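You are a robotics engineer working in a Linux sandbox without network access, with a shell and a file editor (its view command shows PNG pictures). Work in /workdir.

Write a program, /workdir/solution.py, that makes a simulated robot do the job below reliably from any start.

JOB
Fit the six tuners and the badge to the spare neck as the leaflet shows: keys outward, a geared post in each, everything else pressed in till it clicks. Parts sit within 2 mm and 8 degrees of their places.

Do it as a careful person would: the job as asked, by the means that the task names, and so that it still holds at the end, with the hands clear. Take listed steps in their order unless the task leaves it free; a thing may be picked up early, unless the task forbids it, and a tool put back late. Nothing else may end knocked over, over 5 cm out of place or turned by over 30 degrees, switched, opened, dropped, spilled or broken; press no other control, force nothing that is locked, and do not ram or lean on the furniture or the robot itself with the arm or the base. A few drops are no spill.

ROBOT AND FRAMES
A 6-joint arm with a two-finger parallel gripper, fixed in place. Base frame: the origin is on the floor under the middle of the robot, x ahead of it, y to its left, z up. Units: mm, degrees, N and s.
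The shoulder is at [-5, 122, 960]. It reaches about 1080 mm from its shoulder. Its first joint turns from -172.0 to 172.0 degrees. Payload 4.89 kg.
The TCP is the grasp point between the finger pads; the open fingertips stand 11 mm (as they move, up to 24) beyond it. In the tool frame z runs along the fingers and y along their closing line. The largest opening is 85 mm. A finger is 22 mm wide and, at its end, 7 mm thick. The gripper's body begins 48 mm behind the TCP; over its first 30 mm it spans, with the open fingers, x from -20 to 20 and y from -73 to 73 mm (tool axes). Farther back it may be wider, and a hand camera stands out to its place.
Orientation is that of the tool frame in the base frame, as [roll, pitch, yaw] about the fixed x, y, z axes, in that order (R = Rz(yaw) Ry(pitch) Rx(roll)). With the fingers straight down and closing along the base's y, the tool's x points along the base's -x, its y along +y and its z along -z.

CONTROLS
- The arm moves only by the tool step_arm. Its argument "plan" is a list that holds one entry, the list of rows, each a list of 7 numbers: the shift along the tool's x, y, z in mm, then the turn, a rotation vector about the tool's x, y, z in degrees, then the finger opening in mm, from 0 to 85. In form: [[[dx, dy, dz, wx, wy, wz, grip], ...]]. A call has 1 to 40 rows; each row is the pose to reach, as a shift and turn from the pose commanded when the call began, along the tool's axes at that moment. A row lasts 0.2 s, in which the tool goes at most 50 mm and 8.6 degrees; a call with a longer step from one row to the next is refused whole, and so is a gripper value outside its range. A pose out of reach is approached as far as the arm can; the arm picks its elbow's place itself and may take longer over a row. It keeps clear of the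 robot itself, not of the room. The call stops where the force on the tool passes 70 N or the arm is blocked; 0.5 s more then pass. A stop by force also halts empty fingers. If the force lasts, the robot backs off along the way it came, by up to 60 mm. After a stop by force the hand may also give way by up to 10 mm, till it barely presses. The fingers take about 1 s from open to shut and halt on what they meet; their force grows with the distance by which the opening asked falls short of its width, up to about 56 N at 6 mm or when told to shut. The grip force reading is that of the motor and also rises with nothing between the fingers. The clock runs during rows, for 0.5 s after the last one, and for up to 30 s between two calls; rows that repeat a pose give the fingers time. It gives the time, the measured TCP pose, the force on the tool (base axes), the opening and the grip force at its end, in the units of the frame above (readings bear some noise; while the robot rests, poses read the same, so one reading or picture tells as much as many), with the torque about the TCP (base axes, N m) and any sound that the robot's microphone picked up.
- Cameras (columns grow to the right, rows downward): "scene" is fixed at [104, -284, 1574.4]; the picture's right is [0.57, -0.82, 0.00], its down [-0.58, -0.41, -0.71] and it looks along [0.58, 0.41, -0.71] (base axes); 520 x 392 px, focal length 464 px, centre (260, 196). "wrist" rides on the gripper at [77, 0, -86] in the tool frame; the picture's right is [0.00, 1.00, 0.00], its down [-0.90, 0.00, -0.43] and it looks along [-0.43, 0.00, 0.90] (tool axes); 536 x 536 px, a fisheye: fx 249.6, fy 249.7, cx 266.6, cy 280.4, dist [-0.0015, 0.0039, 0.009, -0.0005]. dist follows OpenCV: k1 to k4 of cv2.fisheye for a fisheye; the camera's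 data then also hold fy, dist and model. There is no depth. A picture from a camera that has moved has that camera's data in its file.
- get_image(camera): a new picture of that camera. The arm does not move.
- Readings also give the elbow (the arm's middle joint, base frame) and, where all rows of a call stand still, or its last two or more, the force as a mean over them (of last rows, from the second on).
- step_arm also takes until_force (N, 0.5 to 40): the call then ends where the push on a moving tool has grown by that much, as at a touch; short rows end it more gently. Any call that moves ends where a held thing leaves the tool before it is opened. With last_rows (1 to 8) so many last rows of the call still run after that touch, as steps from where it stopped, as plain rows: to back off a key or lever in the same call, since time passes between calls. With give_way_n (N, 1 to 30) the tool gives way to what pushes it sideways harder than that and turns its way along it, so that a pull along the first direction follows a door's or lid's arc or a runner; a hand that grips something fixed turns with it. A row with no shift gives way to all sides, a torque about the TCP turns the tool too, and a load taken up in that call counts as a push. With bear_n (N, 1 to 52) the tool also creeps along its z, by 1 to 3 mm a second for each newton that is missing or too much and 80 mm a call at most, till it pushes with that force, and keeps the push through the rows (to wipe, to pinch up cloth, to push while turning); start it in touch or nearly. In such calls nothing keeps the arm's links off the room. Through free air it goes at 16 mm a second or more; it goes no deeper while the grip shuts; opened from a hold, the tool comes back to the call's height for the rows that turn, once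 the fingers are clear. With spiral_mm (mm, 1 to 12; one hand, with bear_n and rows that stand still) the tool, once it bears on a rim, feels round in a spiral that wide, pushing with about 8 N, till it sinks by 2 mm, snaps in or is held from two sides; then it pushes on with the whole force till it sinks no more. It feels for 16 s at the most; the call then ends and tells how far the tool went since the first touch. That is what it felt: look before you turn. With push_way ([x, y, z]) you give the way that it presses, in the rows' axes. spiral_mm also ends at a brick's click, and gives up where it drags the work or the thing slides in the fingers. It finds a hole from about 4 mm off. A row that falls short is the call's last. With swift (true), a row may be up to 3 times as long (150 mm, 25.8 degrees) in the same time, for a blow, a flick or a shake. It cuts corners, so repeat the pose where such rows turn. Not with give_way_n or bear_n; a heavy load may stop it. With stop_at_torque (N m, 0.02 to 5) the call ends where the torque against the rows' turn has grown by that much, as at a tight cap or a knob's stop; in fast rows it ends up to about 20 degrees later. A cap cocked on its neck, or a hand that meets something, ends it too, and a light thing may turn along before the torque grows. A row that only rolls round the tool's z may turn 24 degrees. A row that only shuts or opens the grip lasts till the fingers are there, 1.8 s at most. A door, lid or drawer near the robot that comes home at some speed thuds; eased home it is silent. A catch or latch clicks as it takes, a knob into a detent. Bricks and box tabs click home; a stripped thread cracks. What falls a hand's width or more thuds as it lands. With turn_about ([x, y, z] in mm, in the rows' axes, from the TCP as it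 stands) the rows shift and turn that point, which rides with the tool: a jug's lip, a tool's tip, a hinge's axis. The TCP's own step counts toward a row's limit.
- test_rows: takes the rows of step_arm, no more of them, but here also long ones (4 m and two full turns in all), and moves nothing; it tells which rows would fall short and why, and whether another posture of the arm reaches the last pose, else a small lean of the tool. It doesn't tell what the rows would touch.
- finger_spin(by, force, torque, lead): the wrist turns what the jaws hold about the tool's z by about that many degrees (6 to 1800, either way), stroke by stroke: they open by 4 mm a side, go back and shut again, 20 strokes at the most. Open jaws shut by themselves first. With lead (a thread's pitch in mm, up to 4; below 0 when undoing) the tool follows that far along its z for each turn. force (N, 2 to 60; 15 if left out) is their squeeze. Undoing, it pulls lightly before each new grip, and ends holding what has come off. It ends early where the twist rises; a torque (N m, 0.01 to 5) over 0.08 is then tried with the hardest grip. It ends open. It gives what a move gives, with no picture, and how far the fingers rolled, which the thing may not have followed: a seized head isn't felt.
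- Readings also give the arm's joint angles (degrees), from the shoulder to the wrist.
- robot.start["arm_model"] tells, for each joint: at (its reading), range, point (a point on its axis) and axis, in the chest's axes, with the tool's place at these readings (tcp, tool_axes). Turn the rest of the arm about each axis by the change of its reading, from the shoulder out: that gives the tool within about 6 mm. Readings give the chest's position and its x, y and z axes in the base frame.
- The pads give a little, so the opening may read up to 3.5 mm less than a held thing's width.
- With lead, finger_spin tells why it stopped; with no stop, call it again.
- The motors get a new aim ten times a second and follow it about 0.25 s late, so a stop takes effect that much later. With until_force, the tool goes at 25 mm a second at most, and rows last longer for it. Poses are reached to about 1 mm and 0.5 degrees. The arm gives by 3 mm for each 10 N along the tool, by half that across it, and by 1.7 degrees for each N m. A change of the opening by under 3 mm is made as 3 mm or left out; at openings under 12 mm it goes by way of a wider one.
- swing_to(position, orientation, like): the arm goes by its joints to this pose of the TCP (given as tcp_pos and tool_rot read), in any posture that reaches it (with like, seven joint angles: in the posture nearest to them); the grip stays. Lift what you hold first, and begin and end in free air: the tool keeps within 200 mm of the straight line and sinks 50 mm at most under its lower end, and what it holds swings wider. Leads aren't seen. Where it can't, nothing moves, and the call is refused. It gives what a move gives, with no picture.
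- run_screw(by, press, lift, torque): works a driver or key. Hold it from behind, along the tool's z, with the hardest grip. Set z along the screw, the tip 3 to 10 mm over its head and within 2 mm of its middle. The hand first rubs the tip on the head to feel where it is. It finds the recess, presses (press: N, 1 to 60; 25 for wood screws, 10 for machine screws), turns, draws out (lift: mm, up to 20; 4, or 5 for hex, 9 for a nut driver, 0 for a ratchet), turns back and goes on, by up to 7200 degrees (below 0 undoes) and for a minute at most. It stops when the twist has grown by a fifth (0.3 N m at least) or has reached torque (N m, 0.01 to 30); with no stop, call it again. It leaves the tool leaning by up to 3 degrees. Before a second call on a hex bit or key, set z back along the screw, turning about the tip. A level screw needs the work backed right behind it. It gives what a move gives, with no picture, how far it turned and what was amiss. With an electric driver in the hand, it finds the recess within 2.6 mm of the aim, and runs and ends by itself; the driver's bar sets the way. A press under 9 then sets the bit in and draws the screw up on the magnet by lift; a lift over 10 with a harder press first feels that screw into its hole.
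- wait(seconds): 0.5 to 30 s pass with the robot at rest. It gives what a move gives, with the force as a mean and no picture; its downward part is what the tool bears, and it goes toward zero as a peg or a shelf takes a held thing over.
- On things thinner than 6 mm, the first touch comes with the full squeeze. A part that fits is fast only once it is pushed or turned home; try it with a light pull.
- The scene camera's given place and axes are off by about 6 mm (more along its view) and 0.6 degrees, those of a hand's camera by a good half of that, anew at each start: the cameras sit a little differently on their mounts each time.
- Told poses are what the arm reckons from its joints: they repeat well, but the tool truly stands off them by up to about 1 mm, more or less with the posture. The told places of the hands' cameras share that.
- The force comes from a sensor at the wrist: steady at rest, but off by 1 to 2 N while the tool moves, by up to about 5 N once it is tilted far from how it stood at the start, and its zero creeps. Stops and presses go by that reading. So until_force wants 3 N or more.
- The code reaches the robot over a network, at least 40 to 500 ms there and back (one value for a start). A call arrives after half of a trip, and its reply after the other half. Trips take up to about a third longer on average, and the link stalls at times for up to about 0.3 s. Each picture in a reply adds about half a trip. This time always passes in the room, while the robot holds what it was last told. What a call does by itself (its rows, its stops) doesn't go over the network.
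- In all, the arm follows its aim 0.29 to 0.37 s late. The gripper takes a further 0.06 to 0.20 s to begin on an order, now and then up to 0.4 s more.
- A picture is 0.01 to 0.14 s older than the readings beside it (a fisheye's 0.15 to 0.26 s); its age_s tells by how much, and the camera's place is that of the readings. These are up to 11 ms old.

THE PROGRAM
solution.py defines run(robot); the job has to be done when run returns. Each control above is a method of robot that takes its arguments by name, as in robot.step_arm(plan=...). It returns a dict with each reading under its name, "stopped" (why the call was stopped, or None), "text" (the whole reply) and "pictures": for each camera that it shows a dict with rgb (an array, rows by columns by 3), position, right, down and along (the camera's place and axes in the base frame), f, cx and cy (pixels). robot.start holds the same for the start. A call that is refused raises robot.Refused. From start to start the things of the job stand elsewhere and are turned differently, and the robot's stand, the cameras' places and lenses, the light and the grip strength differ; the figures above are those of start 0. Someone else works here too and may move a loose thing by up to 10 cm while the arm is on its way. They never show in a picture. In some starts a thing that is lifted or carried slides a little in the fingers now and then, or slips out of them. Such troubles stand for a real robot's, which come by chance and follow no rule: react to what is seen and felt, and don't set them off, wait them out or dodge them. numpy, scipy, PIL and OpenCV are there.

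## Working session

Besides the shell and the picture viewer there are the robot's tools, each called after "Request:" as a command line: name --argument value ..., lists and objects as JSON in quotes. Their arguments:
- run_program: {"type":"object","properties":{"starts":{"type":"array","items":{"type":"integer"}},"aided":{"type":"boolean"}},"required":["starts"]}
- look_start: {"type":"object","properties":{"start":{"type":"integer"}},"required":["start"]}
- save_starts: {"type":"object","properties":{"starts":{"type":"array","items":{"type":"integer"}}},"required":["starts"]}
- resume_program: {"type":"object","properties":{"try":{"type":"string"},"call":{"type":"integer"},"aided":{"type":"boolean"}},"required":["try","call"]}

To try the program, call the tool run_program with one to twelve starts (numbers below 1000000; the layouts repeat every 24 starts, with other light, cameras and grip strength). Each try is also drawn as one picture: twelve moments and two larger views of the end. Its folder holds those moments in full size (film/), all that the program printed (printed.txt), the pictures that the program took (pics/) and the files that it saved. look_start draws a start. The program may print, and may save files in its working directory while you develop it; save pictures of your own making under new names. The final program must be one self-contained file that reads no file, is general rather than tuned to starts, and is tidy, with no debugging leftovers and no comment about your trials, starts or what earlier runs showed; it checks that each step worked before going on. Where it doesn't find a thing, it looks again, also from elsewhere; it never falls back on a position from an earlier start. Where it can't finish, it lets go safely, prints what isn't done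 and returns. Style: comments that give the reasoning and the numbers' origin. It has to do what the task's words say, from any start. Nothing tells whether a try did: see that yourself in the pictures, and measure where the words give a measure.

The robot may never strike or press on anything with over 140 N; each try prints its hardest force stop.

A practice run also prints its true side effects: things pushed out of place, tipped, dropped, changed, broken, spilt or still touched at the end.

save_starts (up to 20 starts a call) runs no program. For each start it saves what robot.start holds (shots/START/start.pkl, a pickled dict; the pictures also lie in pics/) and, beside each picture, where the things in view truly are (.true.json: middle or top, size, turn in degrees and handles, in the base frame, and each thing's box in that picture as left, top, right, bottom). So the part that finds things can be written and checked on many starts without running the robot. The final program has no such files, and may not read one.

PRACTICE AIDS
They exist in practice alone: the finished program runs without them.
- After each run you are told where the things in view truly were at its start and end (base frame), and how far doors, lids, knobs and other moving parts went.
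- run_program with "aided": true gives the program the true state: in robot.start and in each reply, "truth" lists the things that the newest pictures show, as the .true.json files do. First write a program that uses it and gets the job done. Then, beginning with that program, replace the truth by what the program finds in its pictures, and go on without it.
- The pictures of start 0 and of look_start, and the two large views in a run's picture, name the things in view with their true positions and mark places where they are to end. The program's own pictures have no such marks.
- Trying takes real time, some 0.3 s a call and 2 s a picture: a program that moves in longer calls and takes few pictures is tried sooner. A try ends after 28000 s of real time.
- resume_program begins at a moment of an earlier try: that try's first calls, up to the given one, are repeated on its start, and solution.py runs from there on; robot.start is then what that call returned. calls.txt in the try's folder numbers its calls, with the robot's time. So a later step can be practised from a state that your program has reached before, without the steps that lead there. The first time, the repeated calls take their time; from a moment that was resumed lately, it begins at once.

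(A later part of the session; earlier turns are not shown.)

```bash
cd /workdir; cat src/00_header.py src/10_base.py src/20_shapes.py src/25_things.py
```

```text
"""Fit six tuners, their posts and caps, and a badge to a guitar neck, in the leaflet's order.

The hand's camera is calibrated on the holes in the neck's head, and then surveys the bench.
Things are found by matching the edges of simple models to its pictures. Each part is looked
at closely, gripped so that it comes upright over its seat, and pressed in until it clicks.
Whatever slips or has been moved is searched for and taken up again, however it lies.
"""
import copy
import dataclasses
import functools
import itertools
import re

import cv2
import numpy as np
from scipy import ndimage
from scipy.linalg import block_diag, eigvalsh
from scipy.optimize import least_squares
from scipy.spatial import ConvexHull, KDTree
from scipy.spatial.transform import Rotation

EX, EY, EZ = np.eye(3)


# ---------------------------------------------------------------- geometry
# Poses are 4 x 4 matrices; most helpers also take stacks of them.

def unit(v):
    v = np.asarray(v, float)
    return v / np.maximum(np.linalg.norm(v, axis=-1, keepdims=True), 1e-12)


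def turn(vector):
    """Rotation matrix of a rotation vector in degrees."""
    return Rotation.from_rotvec(vector, degrees=True).as_matrix()


def turn_of(matrix):
    return Rotation.from_matrix(matrix).as_rotvec(degrees=True)


def angle(a, b):
    return np.degrees(np.arccos(np.clip((unit(a) * unit(b)).sum(-1), -1, 1)))


def swing(a, b):
    """The least rotation that takes direction a to direction b."""
    axis = np.cross(a, b)
    if np.linalg.norm(axis) < 1e-9:
        axis = np.cross(a, EX if abs(a[0]) < 0.5 else EY)
    return turn(unit(axis) * angle(a, b))


def pose(place=(0, 0, 0), axes=np.eye(3)):
    place, axes = np.asarray(place, float), np.asarray(axes, float)
    out = np.zeros(np.broadcast_shapes(place.shape[:-1], axes.shape[:-2]) + (4, 4))
    out[..., :3, :3], out[..., :3, 3], out[..., 3, 3] = axes, place, 1
    return out


def flat_pose(x, y, z, yaw=0.0):
    return pose((x, y, z), turn(EZ * yaw))


def yaw_of(frame):
    return np.degrees(np.arctan2(frame[1, 0], frame[0, 0]))


def inverse(frame):
    axes = np.swapaxes(frame[..., :3, :3], -1, -2)
    return pose(-(axes @ frame[..., :3, 3:])[..., 0], axes)


def carry(frame, points):
    """Points given in a frame (or in each of a stack of frames), as seen from outside."""
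    points = np.asarray(points, float)
    if frame.ndim == 2:
        return points @ frame[:3, :3].T + frame[:3, 3]
    return points @ np.swapaxes(frame[..., :3, :3], -1, -2) + frame[..., None, :3, 3]


def shifted(frame, by):
    out = frame.copy()
    out[..., :3, 3] += by
    return out


def nudged(frame, step):
    """The frame shifted by step[:3] (mm) and turned about its origin by step[3:] (degrees)."""
    return pose(frame[:3, 3] + step[:3], turn(step[3:]) @ frame[:3, :3])


def tool_pose(place, yaw=0.0, tilt=0.0):
    """Fingers down, the camera behind them as seen along yaw, the tips swung ahead by tilt."""
    return pose(place, turn(EZ * yaw) @ turn(-EY * tilt) @ np.diag([-1.0, 1.0, -1.0]))


SPINS = pose(axes=turn(EZ * np.arange(0, 360, 15)[:, None]))


def spread(count):
    """Evenly spread directions (a Fibonacci spiral on the sphere)."""
    z = 1 - (2 * np.arange(count) + 1) / count
    around = np.arange(count) * np.pi * (3 - 5 ** 0.5)
    return np.c_[np.sqrt(1 - z * z) * np.cos(around), np.sqrt(1 - z * z) * np.sin(around), z]


def blocks(rows, size):
    """The rows in blocks, so that the arrays worked out from them stay small."""
    return [rows[k:k + size] for k in range(0, len(rows), size)]


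def lattice(*axes):
    return np.stack(np.meshgrid(*axes, indexing="ij"), -1).reshape(-1, len(axes)).astype(float)


# ---------------------------------------------------------------- shapes

class Solid:
    """A disc (section: radius) or convex polygon (section: corners), drawn out along a frame's z."""

    def __init__(self, section, low, high, frame=np.eye(4)):
        self.low, self.high, self.frame, self.back = low, high, frame, inverse(frame)
        self.round = np.isscalar(section)
        if self.round:
            self.radius = section
        else:
            corners = np.array(section, float)
            hull = ConvexHull(corners)
            self.corners, self.planes = corners[hull.vertices], hull.equations

    def placed(self, frame):
        moved = copy.copy(self)
        moved.frame = frame @ self.frame
        moved.back = inverse(moved.frame)
        return moved

    def distance(self, points):
        """Signed distance, never too large."""
        p = carry(self.back, points)
        side = (np.hypot(p[..., 0], p[..., 1]) - self.radius if self.round
                else (p[..., :2] @ self.planes[:, :2].T + self.planes[:, 2]).max(-1))
        end = np.maximum(self.low - p[..., 2], p[..., 2] - self.high)
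        return np.where((side > 0) & (end > 0), np.hypot(side, end), np.maximum(side, end))

    def hides(self, points, eye, skin=0.2):
        """Whether the lines from the points to the eye pass through it, deeper than the skin."""
        p = carry(self.back, points)
        ray = carry(self.back, eye) - p + 1e-7
        a, b = (self.low + skin - p[:, 2]) / ray[:, 2], (self.high - skin - p[:, 2]) / ray[:, 2]
        enter, leave = np.maximum(np.minimum(a, b), 0), np.minimum(np.maximum(a, b), 1)
        if self.round:
            square = (ray[:, :2] ** 2).sum(1)
            middle = -(p[:, :2] * ray[:, :2]).sum(1) / square
            half = middle ** 2 - ((p[:, :2] ** 2).sum(1) - (self.radius - skin) ** 2) / square
            half = np.sqrt(np.maximum(half, 0))
            return np.maximum(enter, middle - half) < np.minimum(leave, middle + half)
        rate = ray[:, :2] @ self.planes[:, :2].T
        cross = -(p[:, :2] @ self.planes[:, :2].T + self.planes[:, 2] + skin) / rate
        return (np.maximum(enter, np.where(rate < 0, cross, 0).max(1))
                < np.minimum(leave, np.where(rate > 0, cross, 1).min(1)))

    def rim(self, spacing):
        """Points round the section, with their tangents."""
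        if self.round:
            around = np.linspace(0, 2 * np.pi, max(int(6.3 * self.radius / spacing), 8), endpoint=False)
            spokes = np.c_[np.cos(around), np.sin(around), 0 * around]
            return self.radius * spokes, np.cross(EZ, spokes)
        corners = np.c_[self.corners, np.zeros(len(self.corners))]
        sides = [line(a, b, spacing) for a, b in zip(corners, np.roll(corners, -1, 0))]
        return [np.vstack(column) for column in zip(*sides)]

    def edges(self, eye, spacing):
        """Points on its edges and, if it is round, on its outline from the eye, with tangents."""
        points, tangents = self.rim(spacing)
        pieces = [(points + EZ * z, tangents) for z in {self.low, self.high}]
        if self.high > self.low:
            if self.round:
                x, y, _ = carry(self.back, eye)
                off = np.arccos(min(self.radius / max(np.hypot(x, y), 1e-9), 1))
                sides = np.arctan2(y, x) + np.array([off, -off])
                feet = self.radius * np.c_[np.cos(sides), np.sin(sides)]
            else:
                feet = self.corners
            pieces += [line((*foot, self.low), (*foot, self.high), spacing) for foot in feet]
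        points, tangents = (np.vstack(column) for column in zip(*pieces))
        return carry(self.frame, points), tangents @ self.frame[:3, :3].T

    def surface(self, spacing):
        """Points all over it, the corners among them."""
        rim = self.rim(spacing)[0]
        if not self.round:
            rim = np.vstack([rim, np.c_[self.corners, np.zeros(len(self.corners))]])
        levels = np.linspace(self.low, self.high, int(np.ceil((self.high - self.low) / spacing)) + 1)
        spans = [np.arange(a + spacing * 0.7, b, spacing) for a, b in zip(rim.min(0)[:2], rim.max(0)[:2])]
        ends = carry(self.frame, lattice(*spans, [self.low, self.high]))
        return np.vstack([carry(self.frame, rim + EZ * z) for z in levels] + [ends[self.distance(ends) < 0.01]])


def line(start, end, spacing):
    start, end = np.array(start, float), np.array(end, float)
    count = max(round(np.linalg.norm(end - start) / spacing), 1)
    share = (np.arange(count)[:, None] + 0.5) / count
    return start + share * (end - start), np.tile(unit(end - start), (count, 1))


class Stroke:
    """A straight edge on its own."""

    def __init__(self, start, end):
        self.ends = start, end

    def edges(self, eye, spacing):
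        return line(*self.ends, spacing)


def rod(radius, low, high, x=0.0, y=0.0):
    return Solid(radius, low, high, pose((x, y, 0)))


def ring(radius, z, x=0.0, y=0.0):
    return rod(radius, z, z, x, y)


def box(xs, ys, zs):
    return Solid(lattice(xs, ys), *zs)


def side_profile(corners, low, high):
    """A polygon in (y, z), drawn out along x."""
    return Solid(corners, low, high, pose(axes=np.array([EY, EZ, EX]).T))


def leaning_profile(corners, low, high):
    """A polygon in (z, x), drawn out along y."""
    return Solid(corners, low, high, pose(axes=np.array([EZ, EX, EY]).T))


def mirrored(corners):
    return [(side * x, y) for x, y in corners for side in (1, -1)]


class Shape:
    """Solids, and marks such as the rims of holes. Unseen solids only take up room."""

    def __init__(self, solids, marks=(), spacing=1.6, unseen=()):
        self.drawn, self.solids = [*solids, *marks], [*solids, *unseen]
        self.spacing = spacing

    def distance(self, points):
        return np.min([solid.distance(points) for solid in self.solids], 0)

    def hides(self, points, eye):
        return np.any([solid.hides(points, eye) for solid in self.solids], 0)

    def outline(self, eye):
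        """Points on the edges that an eye at this place sees, with their tangents."""
        points, tangents = (np.vstack(column) for column in
                            zip(*(solid.edges(eye, self.spacing) for solid in self.drawn)))
        shown = ~self.hides(points, eye) & (abs((tangents * unit(eye - points)).sum(1)) < 0.95)
        return points[shown], tangents[shown]

    def surface(self):
        points = np.vstack([solid.surface(1.5 * self.spacing) for solid in self.solids])
        return points[self.distance(points) > -0.01]

    def hull(self):
        return self.surface[ConvexHull(self.surface).vertices]

    def bounds(self):
        return np.array([self.surface.min(0), self.surface.max(0)])

    @property
    def middle(self):
        return self.bounds.mean(0)


def fingertip(opening):
    """How far the tips stand beyond the TCP: they swing on links 57.5 mm long."""
    return np.sqrt(57.5 ** 2 - (opening / 2 - 5.7) ** 2) - 33


@functools.cache
def hand(opening):
    """The gripper and camera in the tool frame: the given sizes, and outlines taken from pictures."""
    gap, tip = opening / 2, fingertip(opening)
    fingers, links = [], []
    for side in (1, -1):
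        def profile(corners, half):
            return side_profile([(side * y, z) for y, z in corners], -half, half)

        fingers += [profile(lattice([gap, gap + 7], [tip - 38, tip]), 11),
                    profile([(gap + 7, tip - 3), (gap + 13, tip - 8), (gap + 15, tip - 38), (gap + 7, tip - 38)], 7.5)]
        links += [profile([(gap, tip - 38), (gap + 15, tip - 30), (gap + 32, tip - 45), (gap + 30, tip - 58),
                           (gap, tip - 50)], 14),
                  profile([(gap + 2, tip - 41), (gap + 16, tip - 44), (min(gap + 36, 73), tip - 58), (73, -66),
                           (70, -85), (4, -85), (4, -60)], 20)]
    body = [box((-20, 20), (-38, 38), (-80, -48)), rod(43, -200, -75), box((-56, -28), (-28, 28), (-150, -78)),
            box((30, 104), (-22, 22), (-135, -90)), box((62, 104), (-22, 22), (-90, -77))]
    return Shape(fingers, spacing=2.0), Shape(links, spacing=5.0), Shape(body, spacing=8.0)


# ---------------------------------------------------------------- the things of the job
# All sizes were measured in close pictures from several sides.

class Kind(Shape):
    """A kind of part. Its z is the axis it is fitted along; z = 0 is the face that rests on its seat.

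    Its first solid is the round wall by which it is fitted, the second its stem, if it has one. lead is how far
    it travels inside its seat. ups tells which of its directions points up in each way it can lie on a level face,
    right side up first. Only a keyed part has a right way round.
    """

    def __init__(self, name, solids, marks, lead, ups, keyed=False):
        super().__init__(solids, marks)
        self.name, self.wall, self.lead = name, solids[0], lead
        self.pivot = EZ * (self.wall.low + self.wall.high) / 2
        self.ups, self.keyed = unit(ups), keyed
        # A tuner that leans on something may have any direction up; 100 of them are 20 degrees apart.
        self.all_ups = np.vstack([self.ups, spread(100)]) if keyed else self.ups
        self.spins = SPINS[:1] if keyed else SPINS  # the turns that leave it looking the same

    def lying(self, up):
        """Its frames all the way round with this direction up, on z = 0, the middle over the origin."""
        # 7.5 degrees move no point of a part by more than twice the blur of an edge.
        yaws = np.arange(0, 360, 7.5 if self.keyed or abs(up[2]) < 0.999 else 360)
        axes = turn(EZ * yaws[:, None]) @ swing(up, EZ)
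        places = -axes @ self.middle
        places[:, 2] = -(self.hull @ up).min()
        return pose(places, axes)


KEY = [(3.9, 25.5), (10.8, 33.3), (6.85, 42.9)]  # half width, y


def tuner(name, side):
    """The key points along y. A bass tuner (side 1) has its barrel at -x and its locating tab at +x."""
    barrel = pose((-11.5 * side, 0, 5), turn(-90 * EX))
    key = [(x - 11.5 * side, y) for x, y in mirrored(KEY)]
    solids = [rod(9.1, 0, 14.7), rod(4.8, -9.7, 0), Solid(4, -6.5, 17.4, barrel), Solid(2, 17.4, 25.5, barrel),
              Solid(key, 2.25, 7.75), rod(3.6, 0, 2.5, 12.1 * side, -4), rod(1.3, -4, 0, 12.1 * side, -4)]
    # The faces of its convex hull on which it balances.
    ups = np.array([(0.72, 0.13, 0.68), (0.33, -0.14, 0.93), (0.07, -0.27, 0.96), (-0.69, -0.35, 0.64),
                    (0.98, 0.17, 0), (0.73, 0.18, -0.66), (-0.88, -0.34, -0.33), (0.03, -0.18, -0.98)]) * (side, 1, 1)
    return Kind(name, solids, [ring(6.8, 14.7)], 10, ups, keyed=True)


TREBLE, BASS = tuner("treble tuner", -1), tuner("bass tuner", 1)
POST = Kind("post", [rod(6.5, 0, 9), rod(3, -36, 0)], [], 36, [EZ, (1, 0, 0.09), -EZ])
CAP = Kind("cap", [rod(11.2, -5, 3)], [ring(9.2, -5)], 5, [EZ, -EZ, EX])
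BADGE = Kind("badge", [rod(11, 0, 6.3), rod(5.8, -6.7, 0)], [ring(7.3, 6.6)], 7, [EZ, (0.79, 0, 0.61), -EZ, EX])
KINDS = TREBLE, BASS, POST, CAP, BADGE  # in the leaflet's order

# The neck's frame: on the bench, under the middle of the six bores, x away from the robot, y to the heel.
HEAD_TOP = 49
BORES = lattice([22, -22], [-44.1, 0, 44.1], [HEAD_TOP])
BADGE_HOLE = np.array([0, -83.1, HEAD_TOP])
NECK_OUTLINE = [(0, -108), (25, -100), (43, -84), (39, 0), (41, 66), (22, 95), (28, 535)]  # half width, y
HEAD_HOLES = Shape([], [ring(4.7, z, x, y) for x, y, z in BORES] + [ring(6, HEAD_TOP, *BADGE_HOLE[:2])]
                   + [ring(1.55, z, x - 4 * np.sign(x), y + 12) for x, y, z in BORES],
                   spacing=1.3, unseen=[box((-40, 40), (-90, 60), (40, 48))])
# The head on its prop, the half-round back, and the two clamps that hold it off the bench.
NECK = Shape([Solid(mirrored(NECK_OUTLINE[:6]), 33, HEAD_TOP), box((-20, 20), (-105, -70), (0, 34))]
             + [leaning_profile([(z, x * half) for x, z in mirrored([(1, 18), (1, 32), (0.8, 41), (0.45, 47)])], *ys)
                for half, ys in ((24, (80, 210)), (25.5, (210, 330)), (27, (330, 440)), (29, (440, 537)))]
             + [solid for y in (150, 420) for solid in
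                (box((-45, 45), (y - 18, y + 18), (0, 20)), box((-44, 44), (y - 10, y + 10), (45, 53)),
                 rod(4.5, 0, 56, -36, y), rod(4.5, 0, 56, 36, y))], spacing=4.0)


class Holder(Shape):
    """A loose wooden holder; sockets tells where each kind of part may stand in it."""

    def __init__(self, solids, marks, sockets, unseen=()):
        super().__init__(solids, marks, 3.0, unseen)
        self.sockets = sockets


TRAY_HOLES = lattice([0], np.arange(-125, 126, 50), [20])
RACK_ROW = np.arange(-107.5, 108, 43)
TRAY = Holder([box((-48, 48), (-155, 155), (0, 20))], [ring(4.75, z, x, y) for x, y, z in TRAY_HOLES],
              {TREBLE: TRAY_HOLES, BASS: TRAY_HOLES})
RACK = Holder([box((-130, 130), (7, 48), (0, 40)), box((-130, 130), (-48, 7), (0, 11))],
              [ring(3.3, 40, x, 28) for x in RACK_ROW],
              {POST: lattice(RACK_ROW, [28], [40]), CAP: lattice(RACK_ROW, [-24.5], [24])},
              [rod(5, 11, 24, x, -24.5) for x in RACK_ROW])
BLOCK = Holder([box((-22.5, 22.5), (-22.5, 22.5), (0, 14))], [ring(6, 14)], {BADGE: np.array([[0.0, 0, 14]])})
# The leaflet is an A3 tent card. It is found by its foot, the only part that every view shows.
LEAFLET = Shape([], [Stroke((0, -211, 0), (0, 211, 0))] + [Stroke((0, y, 0), (28, y, 60)) for y in (-211, 211)],
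                4.0, [leaning_profile([(0, 0), (272, 127), (0, 218)], -211, 211)])
# What the hand must stay out of: the bench itself, the drum sampler with its leads and its sign
# beside the neck's tip, the walls behind and to the left, and the cupboard in that corner.
EDGE = -268
BENCH_TOP = box((EDGE, 425), (-1000, 690), (-40, 0))
SURROUNDINGS = Shape([
    box((-42, 104), (-700, -422), (0, 80)),
    leaning_profile([(-40, 128), (76, 124), (345, 280), (338, 312), (-40, 312)], -700, -271),
    box((440, 600), (-1000, 900), (-700, 1500)), box((-1500, 600), (685, 900), (-700, 1500)),
    box((-1500, -415), (490, 900), (-700, 1500))], spacing=60.0)


def seats(kind):
    """Where the parts of a kind belong, in the neck's frame. The keys point outward."""
    if kind is BADGE:
        return [pose(BADGE_HOLE)]
    if kind.keyed:
        side = 1 if kind is TREBLE else -1
        return [flat_pose(*bore, -90 * side) for bore in BORES if bore[0] * side > 0]
    # A post's gear lies on the cup's floor, a cap on its rim.
    return [pose(bore + EZ * (5.7 if kind is POST else 14.9)) for bore in BORES]
```

```bash
cd /workdir; cat src/30_view.py src/40_matching.py src/50_arm.py src/55_neck.py
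```

```text
# ---------------------------------------------------------------- pictures

WAYS = 8
FAINT = 0.08      # log contrast per pixel that counts as half an edge; grain and noise give about 0.03
QUANTUM = 2.5e-4  # the unit of squared contrast, so that the many pictures of a survey can be kept in 16 bits


def sample(image, pixels):
    """Bilinear values of an image at an array of (column, row) places; 0 outside."""
    flat = np.asarray(pixels, np.float32).reshape(-1, 2)
    count = len(flat)
    # cv2.remap wants a map of under 32767 on each side.
    width = 4096 if count > 4096 else max(count, 1)
    grid = np.zeros((max(-(-count // width), 1) * width, 2), np.float32)
    grid[:count] = flat
    values = cv2.remap(image, grid.reshape(-1, width, 2), None, cv2.INTER_LINEAR)
    return values.reshape((-1,) + image.shape[2:])[:count].reshape(np.shape(pixels)[:-1] + image.shape[2:])


class View:
    """One picture, with its camera's pose (x right, y down, z along the view)."""

    def __init__(self, picture, camera=None, tool=None, opening=85.0):
        self.rgb = np.asarray(picture["rgb"])[..., :3]
        self.focal = np.array([picture["f"], picture.get("fy", picture["f"])], float)
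        self.centre = np.array([picture["cx"], picture["cy"]], float)
        self.dist = np.array(picture["dist"]) if picture.get("model") == "fisheye" else None
        self.camera = told_camera(picture) if camera is None else camera
        self.tool, self.opening = tool, opening

    @property
    def eye(self):
        return self.camera[:3, 3]

    def project(self, points, camera=None):
        camera = self.camera if camera is None else camera
        local = (np.asarray(points, float) - camera[:3, 3]) @ camera[:3, :3]
        if self.dist is None:
            scale = 1 / np.maximum(local[..., 2], 1e-3)
        else:
            radius = np.maximum(np.hypot(local[..., 0], local[..., 1]), 1e-9)
            theta = np.minimum(np.arctan2(radius, local[..., 2]), 1.8)
            scale = theta * np.polyval([*self.dist[::-1], 1], theta ** 2) / radius
        return self.centre + self.focal * local[..., :2] * scale[..., None]

    def usable(self):
        """1 where the picture shows the room, 0 behind the hand and outside the lens's circle."""
        mask = np.zeros(self.rgb.shape[:2], np.uint8)
        mask[3:-3, 3:-3] = 1
        if self.tool is not None:
            mask *= np.hypot(*(np.indices(mask.shape)[::-1].T - self.centre).T) < 1.14 * self.focal[0]
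            fingers, links, body = hand(round(self.opening))
            for solid in fingers.solids + links.solids + body.solids[:1]:
                pixels = self.project(carry(self.tool, solid.surface(8.0)))
                cv2.fillConvexPoly(mask, cv2.convexHull(np.rint(pixels).astype(np.int32)), 0)
        return cv2.erode(mask, np.ones((5, 5), np.uint8))

    def shows(self, points):
        return sample(self.usable, self.project(points)) > 0

    @property
    def log(self):
        """Logarithms make contrasts the same in light and in shade. The offset tames the grain of dark pixels."""
        return cv2.GaussianBlur(np.log(self.rgb + np.float32(20)), (0, 0), 0.7)

    def edges(self):
        """Per pixel, the squared contrast as a vector at twice the angle of the edge's normal."""
        # The camera flattens what is nearly white, as all is in direct sun. This stretches the top fifth out again.
        stretched = self.log + cv2.GaussianBlur(2 * (self.rgb / np.float32(255)) ** 8, (0, 0), 0.7)
        x, y = (cv2.Sobel(stretched, -1, *way, ksize=1) / 2 for way in ((1, 0), (0, 1)))
        edges = np.dstack([(x * x - y * y).sum(2), 2 * (x * y).sum(2)])
        return np.int16(np.clip(np.rint(edges / QUANTUM), -32767, 32767))

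    def layers(self):
        """How clearly an edge runs each of WAYS ways, in bytes. Clutter that runs all ways cancels."""
        edges = self.edges * np.float32(QUANTUM)
        size = np.linalg.norm(edges, axis=2, keepdims=True) + 1e-9
        ways = np.arange(WAYS) * 2 * np.pi / WAYS
        along = np.maximum(edges / size @ np.float32([np.cos(ways), np.sin(ways)]), 0) ** 2
        layers = cv2.dilate(along * (size / (size + FAINT ** 2) * self.usable[..., None]), np.ones((3, 3)))
        layers -= 0.7 * cv2.blur(layers.mean(2), (9, 9))[..., None]
        return np.uint8(np.clip(100 + 150 * layers, 0, 255))

    @property
    def busy(self):
        """How densely strong edges run in more than one way, as they do on a tuner."""
        edges = self.edges * np.float32(QUANTUM)
        size = np.linalg.norm(edges, axis=2, keepdims=True)
        mean = cv2.GaussianBlur(np.dstack([size, edges]) * self.usable[..., None] / (size + 4 * FAINT ** 2), (0, 0), 6)
        return mean[..., 0] - np.hypot(mean[..., 1], mean[..., 2])

    @property
    def redness(self):
        """Crimson is well over 0, gold under 0, wood and grey near 0, in warm or cold light."""
        return self.log @ np.float32([1, -2, 1])


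def told_camera(picture):
    axes = np.array([picture["right"], picture["down"], picture["along"]], float).T
    return pose(picture["position"], Rotation.from_matrix(axes).as_matrix())


# ---------------------------------------------------------------- matching shapes to pictures
# Polished brass and chrome mirror the room, so colours tell little. Their edges stay put.

SIGHTS = spread(600)
SIGHT_TREE = KDTree(SIGHTS)
LEVEL = 8, 8, 0.1, 0.01, 0.01, 5  # the slack of a thing that stands flat on the bench


def nearest_sight(directions):
    return SIGHT_TREE.query(unit(directions))[1]


@functools.cache
def sketch(shape, sight):
    """A fixed number of outline points and tangents, as seen from one of SIGHTS."""
    drawn = np.hstack(shape.outline(shape.middle + 250 * SIGHTS[sight]))
    if not len(drawn):
        drawn = np.r_[shape.middle, EX][None]
    return drawn[np.linspace(0, len(drawn) - 1, 110).astype(int)]


def normals_in(view, points, tangents):
    pixels = view.project(points)
    along = unit(view.project(points + 0.05 * tangents) - pixels)
    return pixels, along[..., ::-1] * (1, -1)


def search(shape, frames, views, reach, step=1.3):
    """Score each frame at all level shifts up to reach. Returns (score, frame) for each.

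    A picture is laid out on the level plane through the shape, where a shift of the shape is
    nearly a shift of its outline. So one outline serves for all shifts.
    """
    cells = int(np.ceil(reach / step))
    span = 2 * cells + 1
    total = np.zeros((len(frames), span, span), np.float32)
    for view in views:
        toward = carry(inverse(frames), view.eye[None])[:, 0] - shape.middle
        drawn = np.array([sketch(shape, sight) for sight in nearest_sight(toward)])
        points = carry(frames, drawn[..., :3])
        normals = normals_in(view, points, drawn[..., 3:] @ np.swapaxes(frames[:, :3, :3], 1, 2))[1]
        ways = np.rint(np.arctan2(normals[..., 1], normals[..., 0]) * WAYS / np.pi).astype(int) % WAYS
        rays, level = points - view.eye, np.median(points[..., 2])
        spots = view.eye[:2] + rays[..., :2] * (level - view.eye[2]) / np.minimum(rays[..., 2:], -30)
        spots = np.rint(spots / step).astype(int)
        low, high = spots.min((0, 1)), spots.max((0, 1))
        xs, ys = (np.arange(a - cells, b + cells + 1) * step for a, b in zip(low, high))
        pixels = view.project(lattice(xs, ys, [level])).reshape(len(xs), len(ys), 2)
        pixels = np.clip(pixels, 0, np.array(view.rgb.shape[1::-1]) - 1)
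        plane = np.ascontiguousarray(np.moveaxis(sample(view.layers, pixels), 2, 0))
        windows = np.lib.stride_tricks.sliding_window_view(plane, (span, span), (1, 2))
        spots -= low
        for batch in blocks(np.arange(len(frames)), 100):
            total[batch] += windows[ways[batch], spots[batch, :, 0], spots[batch, :, 1]].sum(1, dtype=np.uint16)
    total = total.reshape(len(frames), -1)
    shifts = (np.c_[np.unravel_index(total.argmax(1), (span, span))] - cells) * step
    scores = (total.max(1) / (len(views) * drawn.shape[1]) - 100) / 150
    return scores, shifted(frames, np.c_[shifts, np.zeros(len(frames))])


def hidden(points, eye, hiders):
    """Whether each point is behind one of these (shape, frame) pairs."""
    behind = np.zeros(np.shape(points)[:-1], bool)
    for shape, frame in hiders:
        back = inverse(frame)
        behind |= shape.hides(carry(back, points).reshape(-1, 3), carry(back, eye)).reshape(behind.shape)
    return behind


def measure_in(view, shape, frame, reach, hiders):
    """Look for an edge within reach pixels across each outline point that should be in sight.

    Returns the points, how their pixels move across the edge per mm, the edges' offsets in
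    pixels, the edges' strengths from 0 to 1, and how many pixels of outline each point stands for.
    """
    points, tangents = shape.outline(carry(inverse(frame), view.eye))
    points, tangents = carry(frame, points), tangents @ frame[:3, :3].T
    shown = view.shows(points) & ~hidden(points, view.eye, hiders)
    points, tangents = points[shown], tangents[shown]
    pixels, normals = normals_in(view, points, tangents)
    lengths = np.linalg.norm(view.project(points + shape.spacing * tangents) - pixels, axis=1)
    rates = ((view.project(points[:, None] + 0.1 * np.eye(3)) - pixels[:, None]) * normals[:, None]).sum(2) * 10
    steps = np.arange(-np.ceil(reach) - 1, np.ceil(reach) + 1.5)
    edges = QUANTUM * sample(view.edges, pixels[:, None] + steps[:, None] * normals[:, None])
    double = np.c_[normals[:, 0] ** 2 - normals[:, 1] ** 2, 2 * normals.prod(1)]
    contrast = np.sqrt(np.maximum((edges * double[:, None]).sum(2), 0))
    before, here, after = contrast[:, :-2], contrast[:, 1:-1], contrast[:, 2:]
    offsets = steps[1:-1] + np.clip((after - before) / np.maximum(2 * (2 * here - before - after), 1e-6), -0.5, 0.5)
    strengths = ((here >= before) & (here > after)) * here ** 2 / (here ** 2 + FAINT ** 2)
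    best = np.arange(len(points)), (strengths * np.exp(-(offsets / reach) ** 2)).argmax(1)
    return points, rates, offsets[best], strengths[best], lengths


def measure(shape, frame, views, reach, hiders):
    found = [measure_in(view, shape, frame, reach, hiders) for view in views]
    return [np.concatenate(column) for column in zip(*found)]


def support(shape, frame, views, hiders=()):
    """Pixels of outline that lie on edges, beyond the fifth that chance gives.

    Unlike a share, it tells a shaft that is drawn too short from the true one, and a cap's hollow side from its top.
    """
    _, _, offsets, strengths, lengths = measure(shape, frame, views, 1.5, hiders)
    return lengths @ (strengths / (1 + offsets ** 4) - 0.2)


def swivelled(kind, frame, turns):
    """The frame turned about the middle of the part's round wall by each of these rotation vectors."""
    pivot = carry(frame, kind.pivot)
    return pose(pivot, turn(turns)) @ shifted(frame, -pivot)


def clarity(shape, frame, views, hiders=()):
    """The share of the outline that lies on edges, taken across the direction in which it is least.

    So the two parallel edges of a lead or a board do not pass for a shaft.
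    """
    _, rates, offsets, strengths, _ = measure(shape, frame, views, 1.5, hiders)
    across = unit(rates)[:, :2]
    # The three points added keep a shape that hardly shows from scoring.
    return eigvalsh(across.T * strengths / (1 + offsets ** 4) @ across, across.T @ across + 3 * np.eye(2))[0]


def refine(shape, frame, views, reaches=(3, 3, 2, 2, 1.5), hiders=(), slack=(5, 5, 5, 10, 10, 10), axes=np.eye(6)):
    """Draw the shape's outline onto the edges by Gauss-Newton steps. Returns (clarity, frame).

    slack is how far the first guess may be off, in mm and degrees along and about these axes.
    """
    prior = axes @ np.diag(1 / np.square(slack, dtype=float)) @ axes.T
    centred, moved = frame @ pose(shape.middle), np.zeros(6)
    for reach in reaches:
        points, rates, offsets, strengths, _ = measure(shape, frame, views, reach, hiders)
        slopes = np.c_[rates, np.radians(np.cross(points - centred[:3, 3], rates))]
        weighted = slopes.T * strengths / (1 + (offsets / (0.5 * reach)) ** 2)
        step = np.linalg.solve(weighted @ slopes + prior, weighted @ offsets - prior @ moved)
        centred, moved = nudged(centred, step), moved + step
        frame = centred @ pose(-shape.middle)
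    return clarity(shape, frame, views, hiders), frame


# ---------------------------------------------------------------- the arm

class Setback(Exception):
    """A step did not work out. The job goes on once the hand is free and has looked again."""


class Linkage:
    """Closed-form inverse kinematics, with the lengths read from the robot's own model."""

    def __init__(self, start):
        model = start["arm_model"]
        chest = pose(start["chest position"], np.array(start["chest axes"], float).T)
        turning = [i for i, axis in enumerate(model["axis"]) if np.any(axis)]
        base, shoulder, elbow, wrist1, wrist2, _ = carry(chest, np.array(model["point"])[turning])
        across = chest[:3, :3] @ model["axis"][turning[1]]
        tcp = carry(chest, model["tcp"])
        along = chest[:3, :3] @ model["tool_axes"][2]
        self.base = np.array([base[0], base[1], shoulder[2]])
        self.upper = np.linalg.norm(np.cross(elbow - shoulder, across))
        self.fore = np.linalg.norm(np.cross(wrist1 - elbow, across))
        self.side = (wrist2 - base) @ across
        self.hand = (tcp - wrist2) @ along
        self.link = np.linalg.norm(tcp - self.hand * along - wrist2)
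        self.limits = np.array(model["range"], float)[turning]

    def wrist(self, place, along):
        """The wrist's centre, the first joint's angle, and the shoulder's and fifth joint's axes."""
        centre = place - self.hand * along
        offset = centre - self.base
        first = np.arctan2(offset[..., 1], offset[..., 0]) - np.arcsin(
            np.clip(self.side / np.hypot(offset[..., 0], offset[..., 1]), -1, 1))
        across = np.stack([-np.sin(first), np.cos(first), 0 * first], -1)
        return centre, first, across, unit(np.cross(along, across))

    def solve(self, tools):
        """Joint angles (elbow up), whether they are in range, and points along the links."""
        x, along = tools[..., :3, 0], tools[..., :3, 2]
        centre, first, across, fifth = self.wrist(tools[..., :3, 3], along)
        out = np.cross(across, EZ)
        wrist2 = centre - self.link * fifth
        ahead, up = ((wrist2 - self.base) * out).sum(-1), wrist2[..., 2] - self.base[2]
        bend = np.arccos(np.clip((ahead ** 2 + up ** 2 - self.upper ** 2 - self.fore ** 2)
                                 / (2 * self.upper * self.fore), -1, 1))
        lean = np.arctan2(ahead, up) - np.arctan2(self.fore * np.sin(bend),
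                                                  self.upper + self.fore * np.cos(bend))
        fourth = lean + bend + np.arctan2(fifth[..., 2], (fifth * out).sum(-1))
        roll = np.arctan2((np.cross(x, fifth) * along).sum(-1), -(x * fifth).sum(-1))
        joints = np.degrees(np.stack(
            [first, lean, bend, fourth, np.radians(angle(along, across)), roll], -1))
        # Spare travel for corrections; a nearly straight elbow or wrist cannot follow them.
        fine = ((joints > self.limits[:, 0] + 6) & (joints < self.limits[:, 1] - 6)).all(-1)
        fine &= (joints[..., 2] > 16) & (abs(joints[..., 4] - 90) < 65)
        elbow = self.base + self.upper * (np.sin(lean)[..., None] * out + np.cos(lean)[..., None] * EZ)
        wrist1 = wrist2 - self.side * across
        links = np.stack([centre, centre - 35 * along, centre + 50 * along, wrist2, wrist2 - 35 * fifth,
                          wrist1, wrist1 - 25 * across]
                         + [wrist1 + (elbow - wrist1) * k for k in (0.2, 0.4, 0.6, 0.8, 1.0)], -2)
        return joints, fine, links

    def path(self, start, goal, pace):
        """Poses along the straight line to goal, at most pace mm and 8 degrees apart.

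        The last joint's angle is interpolated, so the hand never tries to turn through its stop.
        """
        rolls = [self.solve(tool)[0][5] for tool in (start, goal)]
        tilt = turn_of(swing(start[:3, 2], goal[:3, 2]))
        count = max(int(np.ceil(np.linalg.norm(goal[:3, 3] - start[:3, 3]) / pace)), 1)
        while True:
            share = np.arange(count + 1)[:, None] / count
            place = start[:3, 3] + share * (goal[:3, 3] - start[:3, 3])
            along = turn(share * tilt) @ start[:3, 2]
            fifth = self.wrist(place, along)[3]
            roll = np.radians(rolls[0] + share * (rolls[1] - rolls[0]))
            x = -fifth * np.cos(roll) - np.cross(along, fifth) * np.sin(roll)
            tools = pose(place, np.stack([x, np.cross(along, x), along], -1))
            steps = turn_of((inverse(tools[:-1]) @ tools[1:])[:, :3, :3])
            if np.linalg.norm(steps, axis=1).max() <= 8:
                return tools[1:]
            count += 1


class Arm:
    """The robot's controls in terms of base-frame poses."""

    def __init__(self, robot):
        self.robot = robot
        self.linkage = Linkage(robot.start)
        self.reading = robot.start
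        self.aim = self.tool
        self.opening = float(np.clip(self.width, 0, 85))
        self.mount = inverse(self.tool) @ told_camera(robot.start["pictures"]["wrist"])
        self.clicks = 0       # how many fits have been heard to click home, less those that have popped out again
        self.clicked = False  # whether the part that is being fitted is among them

    @property
    def tool(self):
        return pose(self.reading["tcp_pos"],
                    Rotation.from_euler("xyz", self.reading["tool_rot"], degrees=True).as_matrix())

    @property
    def width(self):
        return self.reading["grip_width"]

    def call(self, control, **arguments):
        """Use a control, and count what was heard meanwhile."""
        try:
            reply = control(**arguments)
        except self.robot.Refused as refusal:
            raise Setback(f"the robot refused: {refusal}") from refusal
        for sound in re.findall("snap|click|pop", "".join(re.findall("heard: .*", reply["text"]))):
            self.clicked = sound != "pop"
            self.clicks += 1 if self.clicked else -1
        return reply

    def send(self, tools, **options):
        """One call through these poses. Returns why it stopped early, or None."""
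        steps = inverse(self.aim) @ np.asarray(tools)
        rows = np.c_[steps[:, :3, 3], turn_of(steps[:, :3, :3]), np.full(len(steps), self.opening)]
        self.reading = self.call(self.robot.step_arm, plan=[rows.tolist()], **options)
        stopped = self.reading["stopped"]
        # Rows count from the commanded pose, which is not told. After a stop or a push it has to be taken from
        # the measured one; else drawing it half way there averages out the 0.5 mm of scatter.
        place = self.tool[:3, 3]
        if not (stopped or options) and np.linalg.norm(place - tools[-1][:3, 3]) < 2.5:
            place = (place + tools[-1][:3, 3]) / 2
        self.aim = pose(place, self.tool[:3, :3])
        return stopped

    def move(self, *goals, pace=40.0, **options):
        """Go through the goals on straight lines. Returns why it stopped early, or None."""
        tools, start = [], self.aim
        for goal in goals:
            tools.extend(self.linkage.path(start, goal, pace))
            start = goal
        # The arm lags by up to 0.37 s; with the repeated row it is at rest for a picture.
        tools.append(tools[-1])
        while tools:
            # A rotation vector is only clear under half a turn.
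            turns = np.linalg.norm(turn_of(self.aim[:3, :3].T @ np.array(tools)[:40, :3, :3]), axis=1)
            count = int(np.argmax(turns > 165)) or len(turns)
            stopped = self.send(tools[:count], **options)
            if stopped:
                return stopped
            tools = tools[count:]
        return None

    def grip(self, opening):
        self.opening = float(opening)
        return self.send([self.aim] * 2)

    def look(self):
        picture = self.call(self.robot.get_image, camera="wrist")["pictures"]["wrist"]
        return View(picture, self.tool @ self.mount, self.tool, self.width)


# ---------------------------------------------------------------- finding the neck

BENCH_HEIGHT = 740  # a first guess; the calibration measures it


def find_neck(views):
    """Match the neck's outline to what is crimson. Returns (contrast to its surroundings, frame)."""
    cell = 5
    xs, ys = np.arange(0, 1300, cell), np.arange(-1000, 1100, cell)
    grid = lattice(xs, ys, [BENCH_HEIGHT + 45]).reshape(len(xs), len(ys), 3)
    # Wood reads under 0.25 in redness, the lacquer over 0.6.
    red = np.mean([np.clip((sample(view.redness, view.project(grid)) - 0.25) / 0.35, 0, 1) for view in views], 0)
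    outline = np.array(NECK_OUTLINE + [(-x, y) for x, y in NECK_OUTLINE[::-1]])
    matches = []
    for yaw in range(-90, 91, 2):
        corners = outline @ turn(EZ * yaw)[:2, :2].T / cell
        origin = 7 - np.floor(corners.min(0)).astype(int)
        inside = np.zeros(np.ceil(corners.max(0)).astype(int) + origin + 8, np.uint8)
        cv2.fillPoly(inside, [np.rint((corners + origin)[:, ::-1] * 16).astype(np.int32)], 1, shift=4)
        around = cv2.dilate(inside, np.ones((11, 11))) - inside
        contrast = cv2.filter2D(red, -1, inside / inside.sum() - around / around.sum(),
                                anchor=origin[::-1].tolist(), borderType=cv2.BORDER_CONSTANT)
        i, j = np.unravel_index(contrast.argmax(), contrast.shape)
        matches.append((contrast[i, j], flat_pose(xs[i], ys[j], BENCH_HEIGHT, yaw)))
    return max(matches, key=lambda match: match[0])


def find_holes(guess, view, reach):
    """The neck's frame as the holes in its head show in one view. Returns (score, frame)."""
    frames = guess @ np.array([flat_pose(0, 0, 0, yaw) for yaw in range(-5, 6)])
    scores, frames = search(HEAD_HOLES, frames, [view], reach)
    return refine(HEAD_HOLES, frames[scores.argmax()], [view], slack=(5, 5, 5, 1, 1, 3))


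def calibrate(views, neck, mount):
    """Solve for the neck's frame and the camera's mount together, from views all round the head.

    Returns (neck, mount), or None if the views do not agree. The views get the new mount.
    """
    holes = np.vstack([BORES, BADGE_HOLE])

    def unpack(step):
        return nudged(neck, np.r_[step[:3], 0, 0, step[3]]), nudged(mount, step[4:])

    def errors(step):
        new_neck, new_mount = unpack(step)
        return np.concatenate([(view.project(carry(new_neck, holes), view.tool @ new_mount) - pixels).ravel()
                               for view, pixels in sightings])

    # The told mount puts the holes up to 15 mm off; the second pass mends views that took a wrong hole.
    for reach in (18, 4):
        found = [(view, *find_holes(neck, view, reach)) for view in views]
        sightings = [(view, view.project(carry(frame, holes))) for view, score, frame in found if score > 0.3]
        if len(sightings) < 5:
            return None
        solution = least_squares(errors, np.zeros(10), loss="cauchy", f_scale=0.5)
        neck, mount = unpack(solution.x)
        for view in views:
            view.camera = view.tool @ mount
    return (neck, mount) if np.median(abs(solution.fun)) < 0.6 else None
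```

```bash
cd /workdir; cat src/60_bench.py
```

```text
# ---------------------------------------------------------------- what stands where

# True parts have a clarity of 0.25 in poor light and 0.75 in good; stray edges seldom reach 0.3.
SEEN, CLEAR = 0.2, 0.3


@dataclasses.dataclass(eq=False)
class Thing:
    shape: Shape
    frame: np.ndarray
    score: float = 0.0

    @property
    def middle(self):
        return carry(self.frame, self.shape.middle)

    @property
    def top(self):
        """A point just over it, which shows even when the rest is sunk in a hole."""
        return np.r_[self.middle[:2], carry(self.frame, self.shape.hull)[:, 2].max() + 1]

    def distance(self, points):
        return self.shape.distance(carry(inverse(self.frame), points))

    def overlaps(self, other):
        """Whether the two claim the same room, beyond touching."""
        if np.linalg.norm(self.middle - other.middle) > 60:
            return False
        gaps = [a.distance(carry(b.frame, b.shape.surface)) for a, b in ((self, other), (other, self))]
        return any((gap < 1).mean() > 0.2 or (gap < -1).mean() > 0.04 for gap in gaps)

    def solids(self):
        return [solid.placed(self.frame) for solid in self.shape.solids]

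    def colour_match(self, views):
        """How far its colour bears out that it is what it seems, from 0 to 1. A tuner's edges need no help."""
        kind, middle = self.shape, self.middle
        if kind.keyed:
            return 1
        points, readings = kind.wall.surface(2.4), []
        for view in views:
            shown, log = points[~kind.hides(points, carry(inverse(self.frame), view.eye))], view.log
            own, around = (np.median(sample(log, view.project(places)), 0) for places in
                           (carry(self.frame, 0.8 * shown + 0.2 * kind.pivot), middle + 35 * SPINS[:, :3, 0]))
            readings.append([own @ (-1, 2, -1), own @ (1, 0, -1), (own - around) @ (-1, 0, 1)])
        yellow, warm, bluer = np.median(readings, 0)
        # In any light this sum is over 0.3 on a cap, and 0.2 at most on a gear or the pearl.
        golden = yellow + 0.3 * warm > 0.26
        if kind is CAP:
            return golden and yellow > 0.11  # wood is as warm, but less yellow
        # Those two are not crimson, and about 0.25 bluer than the wood round them, except in glare or by the leaflet.
        return (not golden and yellow > -0.2) * (1 if bluer > 0.08 else 0.7)


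class Bench:
    """The neck, the holders and the parts, as last seen."""

    # Where to begin the search for each, in the neck's frame.
    USUAL = {TRAY: (-155, 200), RACK: (-55, -200), BLOCK: (-155, -60), LEAFLET: (175, 60)}

    def __init__(self, frame):
        self.frame = frame
        self.neck, self.surroundings = Thing(NECK, frame), Thing(SURROUNDINGS, frame)
        self.fixtures, self.loose, self.fitted = {}, [], []
        self.tried = []  # the places of the parts that have been tried, once for each try

    def local(self, points):
        return carry(inverse(self.frame), points)

    def parts(self, kind):
        return [thing for thing in self.loose if thing.shape is kind]

    def vacant(self, kind):
        """The seats that still lack a part of this kind."""
        return [seat for seat in self.frame @ np.array(seats(kind))
                if not any(thing.shape is kind and np.allclose(thing.frame, seat) for thing in self.fitted)]

    def likely(self):
        """The loose parts without the doubtful spares: a kind has only as many as it has vacant seats."""
        return [thing for kind in KINDS
                for thing in sorted(self.parts(kind), key=lambda thing: -thing.score)[:len(self.vacant(kind))]]

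    def lacks(self, kind):
        return sum(self.promise(thing) > CLEAR for thing in self.parts(kind)) < len(self.vacant(kind))

    def tries(self, thing):
        return sum(np.linalg.norm(thing.middle - place) < 10 for place in self.tried)

    def promise(self, thing):
        return thing.score - 0.3 * self.tries(thing)

    def hiders(self, near):
        things = [self.neck, *self.fixtures.values(), *self.fitted]
        return [(thing.shape, thing.frame) for thing in things if thing.distance(near) < 70]

    def best_views(self, views, point, count):
        """The nearest views that show this point, those blinded by glare last."""
        hiders, around = self.hiders(point), point + 12 * np.array([EX, -EX, EY, -EY])
        near = [view for view in views if np.linalg.norm(view.eye - point) < 420 and view.shows(around).all()]
        near.sort(key=lambda view: np.linalg.norm(view.eye - point)
                  + 150 * (sample(view.rgb, view.project(around)).min() > 225))
        return list(itertools.islice((view for view in near if not hidden(point, view.eye, hiders)), count))

    def find_fixtures(self, views):
        """Find the holders and the leaflet. One that these views do not show is taken to be where it was."""
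        found, self.fixtures = self.fixtures, {}
        for shape, usual in self.USUAL.items():
            tries = []
            for x, y in lattice([-80, 0, 80], [-80, 0, 80]) + usual:
                frames = self.frame @ np.array([flat_pose(x, y, 0, yaw) for yaw in np.arange(-24, 24.1, 1.5)])
                near = self.best_views(views, carry(self.frame, (x, y, 10)), 8)
                if near:
                    scores, frames = search(shape, frames, near, 42, 2.0)
                    tries.append((scores.max(), frames[scores.argmax()], near))
            fits = []
            for _, frame, near in sorted(tries, key=lambda one: -one[0])[:3]:
                near = self.best_views(views, frame[:3, 3] + 10 * EZ, 8) or near
                scores, frames = search(shape, frame @ np.array([flat_pose(0, 0, 0, yaw) for yaw in range(-3, 4)]),
                                        near, 12)
                fits.append(refine(shape, frames[scores.argmax()], near, (5, 4, 3, 2, 2), slack=LEVEL))
            score, frame = max(fits, key=lambda one: one[0], default=(0, None))
            if score > 0.15:
                found[shape] = Thing(shape, frame, score)
        self.fixtures = found

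    def fixtures_stand(self, views):
        """Whether the holders that these views show are still where they were."""
        near = [(thing, self.best_views(views, thing.frame[:3, 3] + 10 * EZ, 8)) for thing in self.fixtures.values()]
        return all(clarity(thing.shape, thing.frame, views) > 0.5 * thing.score
                   for thing, views in near if len(views) > 3 and thing.shape is not LEAFLET)

    def floors(self, spot):
        """The heights on which a part may lie near this spot of the bench."""
        heights = {0}
        for thing in (self.neck, *self.fixtures.values()):
            if thing.shape is not LEAFLET:
                for solid in thing.shape.solids[:2]:
                    if solid.distance(carry(inverse(thing.frame), spot + EZ * solid.high)) < 12:
                        heights.add(solid.high)
        return sorted(heights)

    def sockets(self, kind):
        """Where a kind of part can stand in the holders."""
        return [carry(holder.frame, socket) for holder in self.fixtures.values()
                for socket in getattr(holder.shape, "sockets", {}).get(kind, ())]

    def in_socket(self, thing):
        """Whether it stands in a holder's socket, or in a seat."""
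        places = self.sockets(thing.shape) + [seat[:3, 3] for seat in self.vacant(thing.shape)]
        return thing.frame[2, 2] > 0.9 and any(np.linalg.norm(place - thing.frame[:3, 3]) < 7 for place in places)

    def possible(self, thing):
        """Whether a part could be there: on the bench, borne by something, and not sunk into anything but a socket."""
        points = carry(thing.frame, thing.shape.surface)
        gaps = np.min([solid.distance(points) for solid in self.solids(but=self.loose)], 0)
        borne = min([gaps.min()] + [other.distance(points).min() for other in self.loose]) < 3
        # The fitted parts' places are known best, and their edges are apt to pass for other parts.
        sunk = (gaps < -2).mean() > 0.1 or any((other.distance(points) < -1).mean() > 0.04 for other in self.fitted)
        return self.free(thing.middle) and (borne and not sunk or self.in_socket(thing))

    def free(self, spots):
        """Whether these spots lie on the bench, and outside the leaflet, the sign and the sampler."""
        big = [self.surroundings] + [t for t in self.fixtures.values() if t.shape is LEAFLET]
        return ((np.min([thing.distance(spots + 10 * EZ) for thing in big], 0) > -8)
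                & (self.local(spots)[..., 0] > EDGE))

    def busy_spots(self, views, grid, wanted, count):
        total = weight = 1e-9
        points = grid + 12 * EZ
        for view in views:
            pixels = view.project(points)
            share = sample(view.usable, pixels) * (200 / np.linalg.norm(points - view.eye, axis=-1)) ** 6
            total, weight = total + share * np.log(sample(view.busy, pixels) + 0.02), weight + share
        busy = ndimage.gaussian_filter(np.exp(total / weight) * (weight > 0.01) * wanted, 3)
        peaks = (busy == ndimage.maximum_filter(busy, 7)) & (busy > 0.05)
        return grid[peaks][np.argsort(-busy[peaks])[:count]]

    def guesses(self, kind, views, spots, reach, ups):
        """Coarse matches of a kind of part near these spots, lying or standing in a hole."""
        lying = np.concatenate([kind.lying(up) for up in ups])
        upright = pose(axes=kind.lying(EZ)[:, :3, :3])
        trials = [(shifted(frames, spot + EZ * floor), reach)
                  for spot in spots for floor in self.floors(spot) for frames in blocks(lying, 400)]
        # A tuner may also stand in a bore turned any way, 3 mm high, as its pin then misses its hole.
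        bores = [seat[:3, 3] + 3 * EZ for seat in self.vacant(TREBLE) + self.vacant(BASS) if kind.keyed]
        trials += [(shifted(upright, hole), 4) for hole in self.sockets(kind) + bores
                   if (np.linalg.norm((spots - hole)[:, :2], axis=1) < reach + 40).any()]
        found = []
        for frames, reach in trials:
            near = self.best_views(views, Thing(kind, frames[0]).top, 4)
            if len(near) >= 2:
                scores, frames = search(kind, frames, near, reach)
                found += [Thing(kind, frames[k], scores[k]) for k in np.argsort(-scores)[:2]]
        return found

    def fit(self, thing, views):
        """The thing drawn onto the edges in the nearest views; its score is 0 if it is not there."""
        kind = thing.shape
        near = self.best_views(views, thing.top, 5)
        if len(near) < 2:
            return Thing(kind, thing.frame)
        # The outline of a disc, or of a post whose shaft is sunk, tells little about a tilt, and they seldom have any.
        steady = kind in (CAP, BADGE) or kind is POST and self.in_socket(thing)
        # A coarse match may be 4 mm off, too far for the edges to draw it in.
        frame = search(kind, thing.frame[None], near, 5)[1][0]
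        score, frame = refine(kind, frame, near, hiders=self.hiders(thing.middle),
                              slack=(4, 4, 0.4, 0.3, 0.3, 10) if steady else (4, 4, 2, 10, 10, 10))
        thing = Thing(kind, frame, score)
        if score > SEEN:
            thing.score *= self.possible(thing) and thing.colour_match(near)
            # A fitted tuner lends some of its edges to any that is drawn on top of it.
            if kind.keyed and any(other.distance(thing.middle) < 12 for other in self.fitted):
                thing.score *= 0.8
        return thing

    def fit_lean(self, post, views):
        """A post may lean on its neighbours, and its faint shaft draws a fit over a few degrees only."""
        hiders = self.hiders(post.middle)
        turns = lattice(*[np.arange(-24, 25, 4)] * 2, [0]) @ post.frame[:3, :3].T
        frames = sorted(swivelled(POST, post.frame, turns), key=lambda frame: -support(POST, frame, views, hiders))
        fits = [self.fit(Thing(POST, frame), views) for frame in frames[:6]]
        return max(fits, key=lambda fit: support(POST, fit.frame, views, hiders))

    def identify(self, thing, views):
        """What lies near this thing's place in close views, or None: tuners of either hand, any way up."""
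        kind, spot = thing.shape, np.array([[*thing.middle[:2], self.frame[2, 3]]])
        if len(views) < 2:
            return None
        guesses = [max(self.guesses(rival, views, spot, 24, [up]), key=lambda one: one.score, default=thing)
                   for rival in ((TREBLE, BASS) if kind.keyed else (kind,)) for up in rival.all_ups]
        # A disc does not keep the tilt at which it was let go, though its outline might seem to bear that out.
        known = [thing] if kind not in (CAP, BADGE) or self.in_socket(thing) else []
        found = [self.fit(guess, views) for guess in known + sorted(guesses, key=lambda one: -one.score)[:20]]
        best = max(found, key=lambda one: one.score)
        if kind is POST and not self.in_socket(best):
            found.append(self.fit_lean(best, views))
        # A tuner has so many edges that it is always clear, and that a wrong pose is often seen.
        found = [one for one in found if one.score > (CLEAR if kind.keyed else SEEN)
                 and np.linalg.norm(one.middle - thing.middle) < 40]
        hiders = self.hiders(thing.middle)
        return max(found, key=lambda one: support(one.shape, one.frame, views, hiders), default=None)

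    def shows_seated(self, kind, seat, views):
        """Whether a part stands in this seat, home or just short of its click."""
        if not views:
            return False
        if kind is POST:
            # Its gear lies flush in the cup, so only the redness tells it (over -0.1) from bare brass (under -0.25).
            top = carry(seat, np.c_[spread(60)[:, :2] * 5, np.full(60, 9)])
            return np.mean([sample(view.redness, view.project(top)) > -0.17 for view in views]) > 0.8
        score, _ = refine(kind, shifted(seat, EZ), views, hiders=self.hiders(seat[:3, 3]),
                          slack=(0.02, 0.02, 0.5, 0.02, 0.02, 1))
        return score > CLEAR

    def best_fits(self, guesses, views, count):
        """Fit the best guesses, a few at most at each place."""
        chosen = []
        for guess in sorted(guesses, key=lambda thing: -thing.score):
            rivals = sum(np.linalg.norm(guess.middle - other.middle) < 10 for other in chosen)
            if len(chosen) < count and rivals < (3 if guess.shape.keyed else 2):
                chosen.append(guess)
        return [self.fit(guess, views) for guess in chosen]

    def admit(self, found):
        """Enter what was found in the list of loose parts, the clearest first, with two doubtful spares of a kind."""
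        things, self.loose = sorted(self.loose + found, key=lambda thing: -thing.score), []
        for thing in things:
            if thing.score > SEEN and not any(thing.overlaps(other) for other in self.loose + self.fitted):
                self.loose.append(thing)
        self.loose = [thing for kind in KINDS for thing in
                      sorted(self.parts(kind), key=self.promise, reverse=True)[:len(self.vacant(kind)) + 2]]

    def find_parts(self, views, kinds, centre=None, radius=np.inf, thorough=False):
        """Search the bench, or a round piece of it. Unless thorough, only for parts right side up."""
        xs, ys = np.arange(-270, 300, 3), np.arange(-420, 620, 3)
        grid = carry(self.frame, lattice(xs, ys, [0])).reshape(len(xs), len(ys), 3)
        wanted = self.free(grid)
        if centre is not None:
            wanted &= np.linalg.norm((grid - centre)[..., :2], axis=-1) < radius
        tiles = grid[6::13, 6::13][wanted[6::13, 6::13]]
        found = []
        for kind in kinds:
            if kind.keyed:
                spots = self.busy_spots(views, grid, wanted, 24)
                guesses = self.guesses(kind, views, spots, 24, kind.all_ups if thorough else kind.ups[:4])
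            else:
                guesses = self.guesses(kind, views, tiles, 21, kind.ups[:None if thorough else 1])
            found += self.best_fits(guesses, views, 60 if thorough else 30)
        self.admit(found)

    def solids(self, but=()):
        """All that the hand must keep clear of."""
        things = [self.neck, self.surroundings, *self.fixtures.values(), *self.fitted, *self.likely()]
        if LEAFLET not in self.fixtures:
            things += [Thing(LEAFLET, self.frame @ flat_pose(110, y, 0)) for y in (-40, 160)]
        return [BENCH_TOP.placed(self.frame)] + [s for thing in things if thing not in but for s in thing.solids]
```

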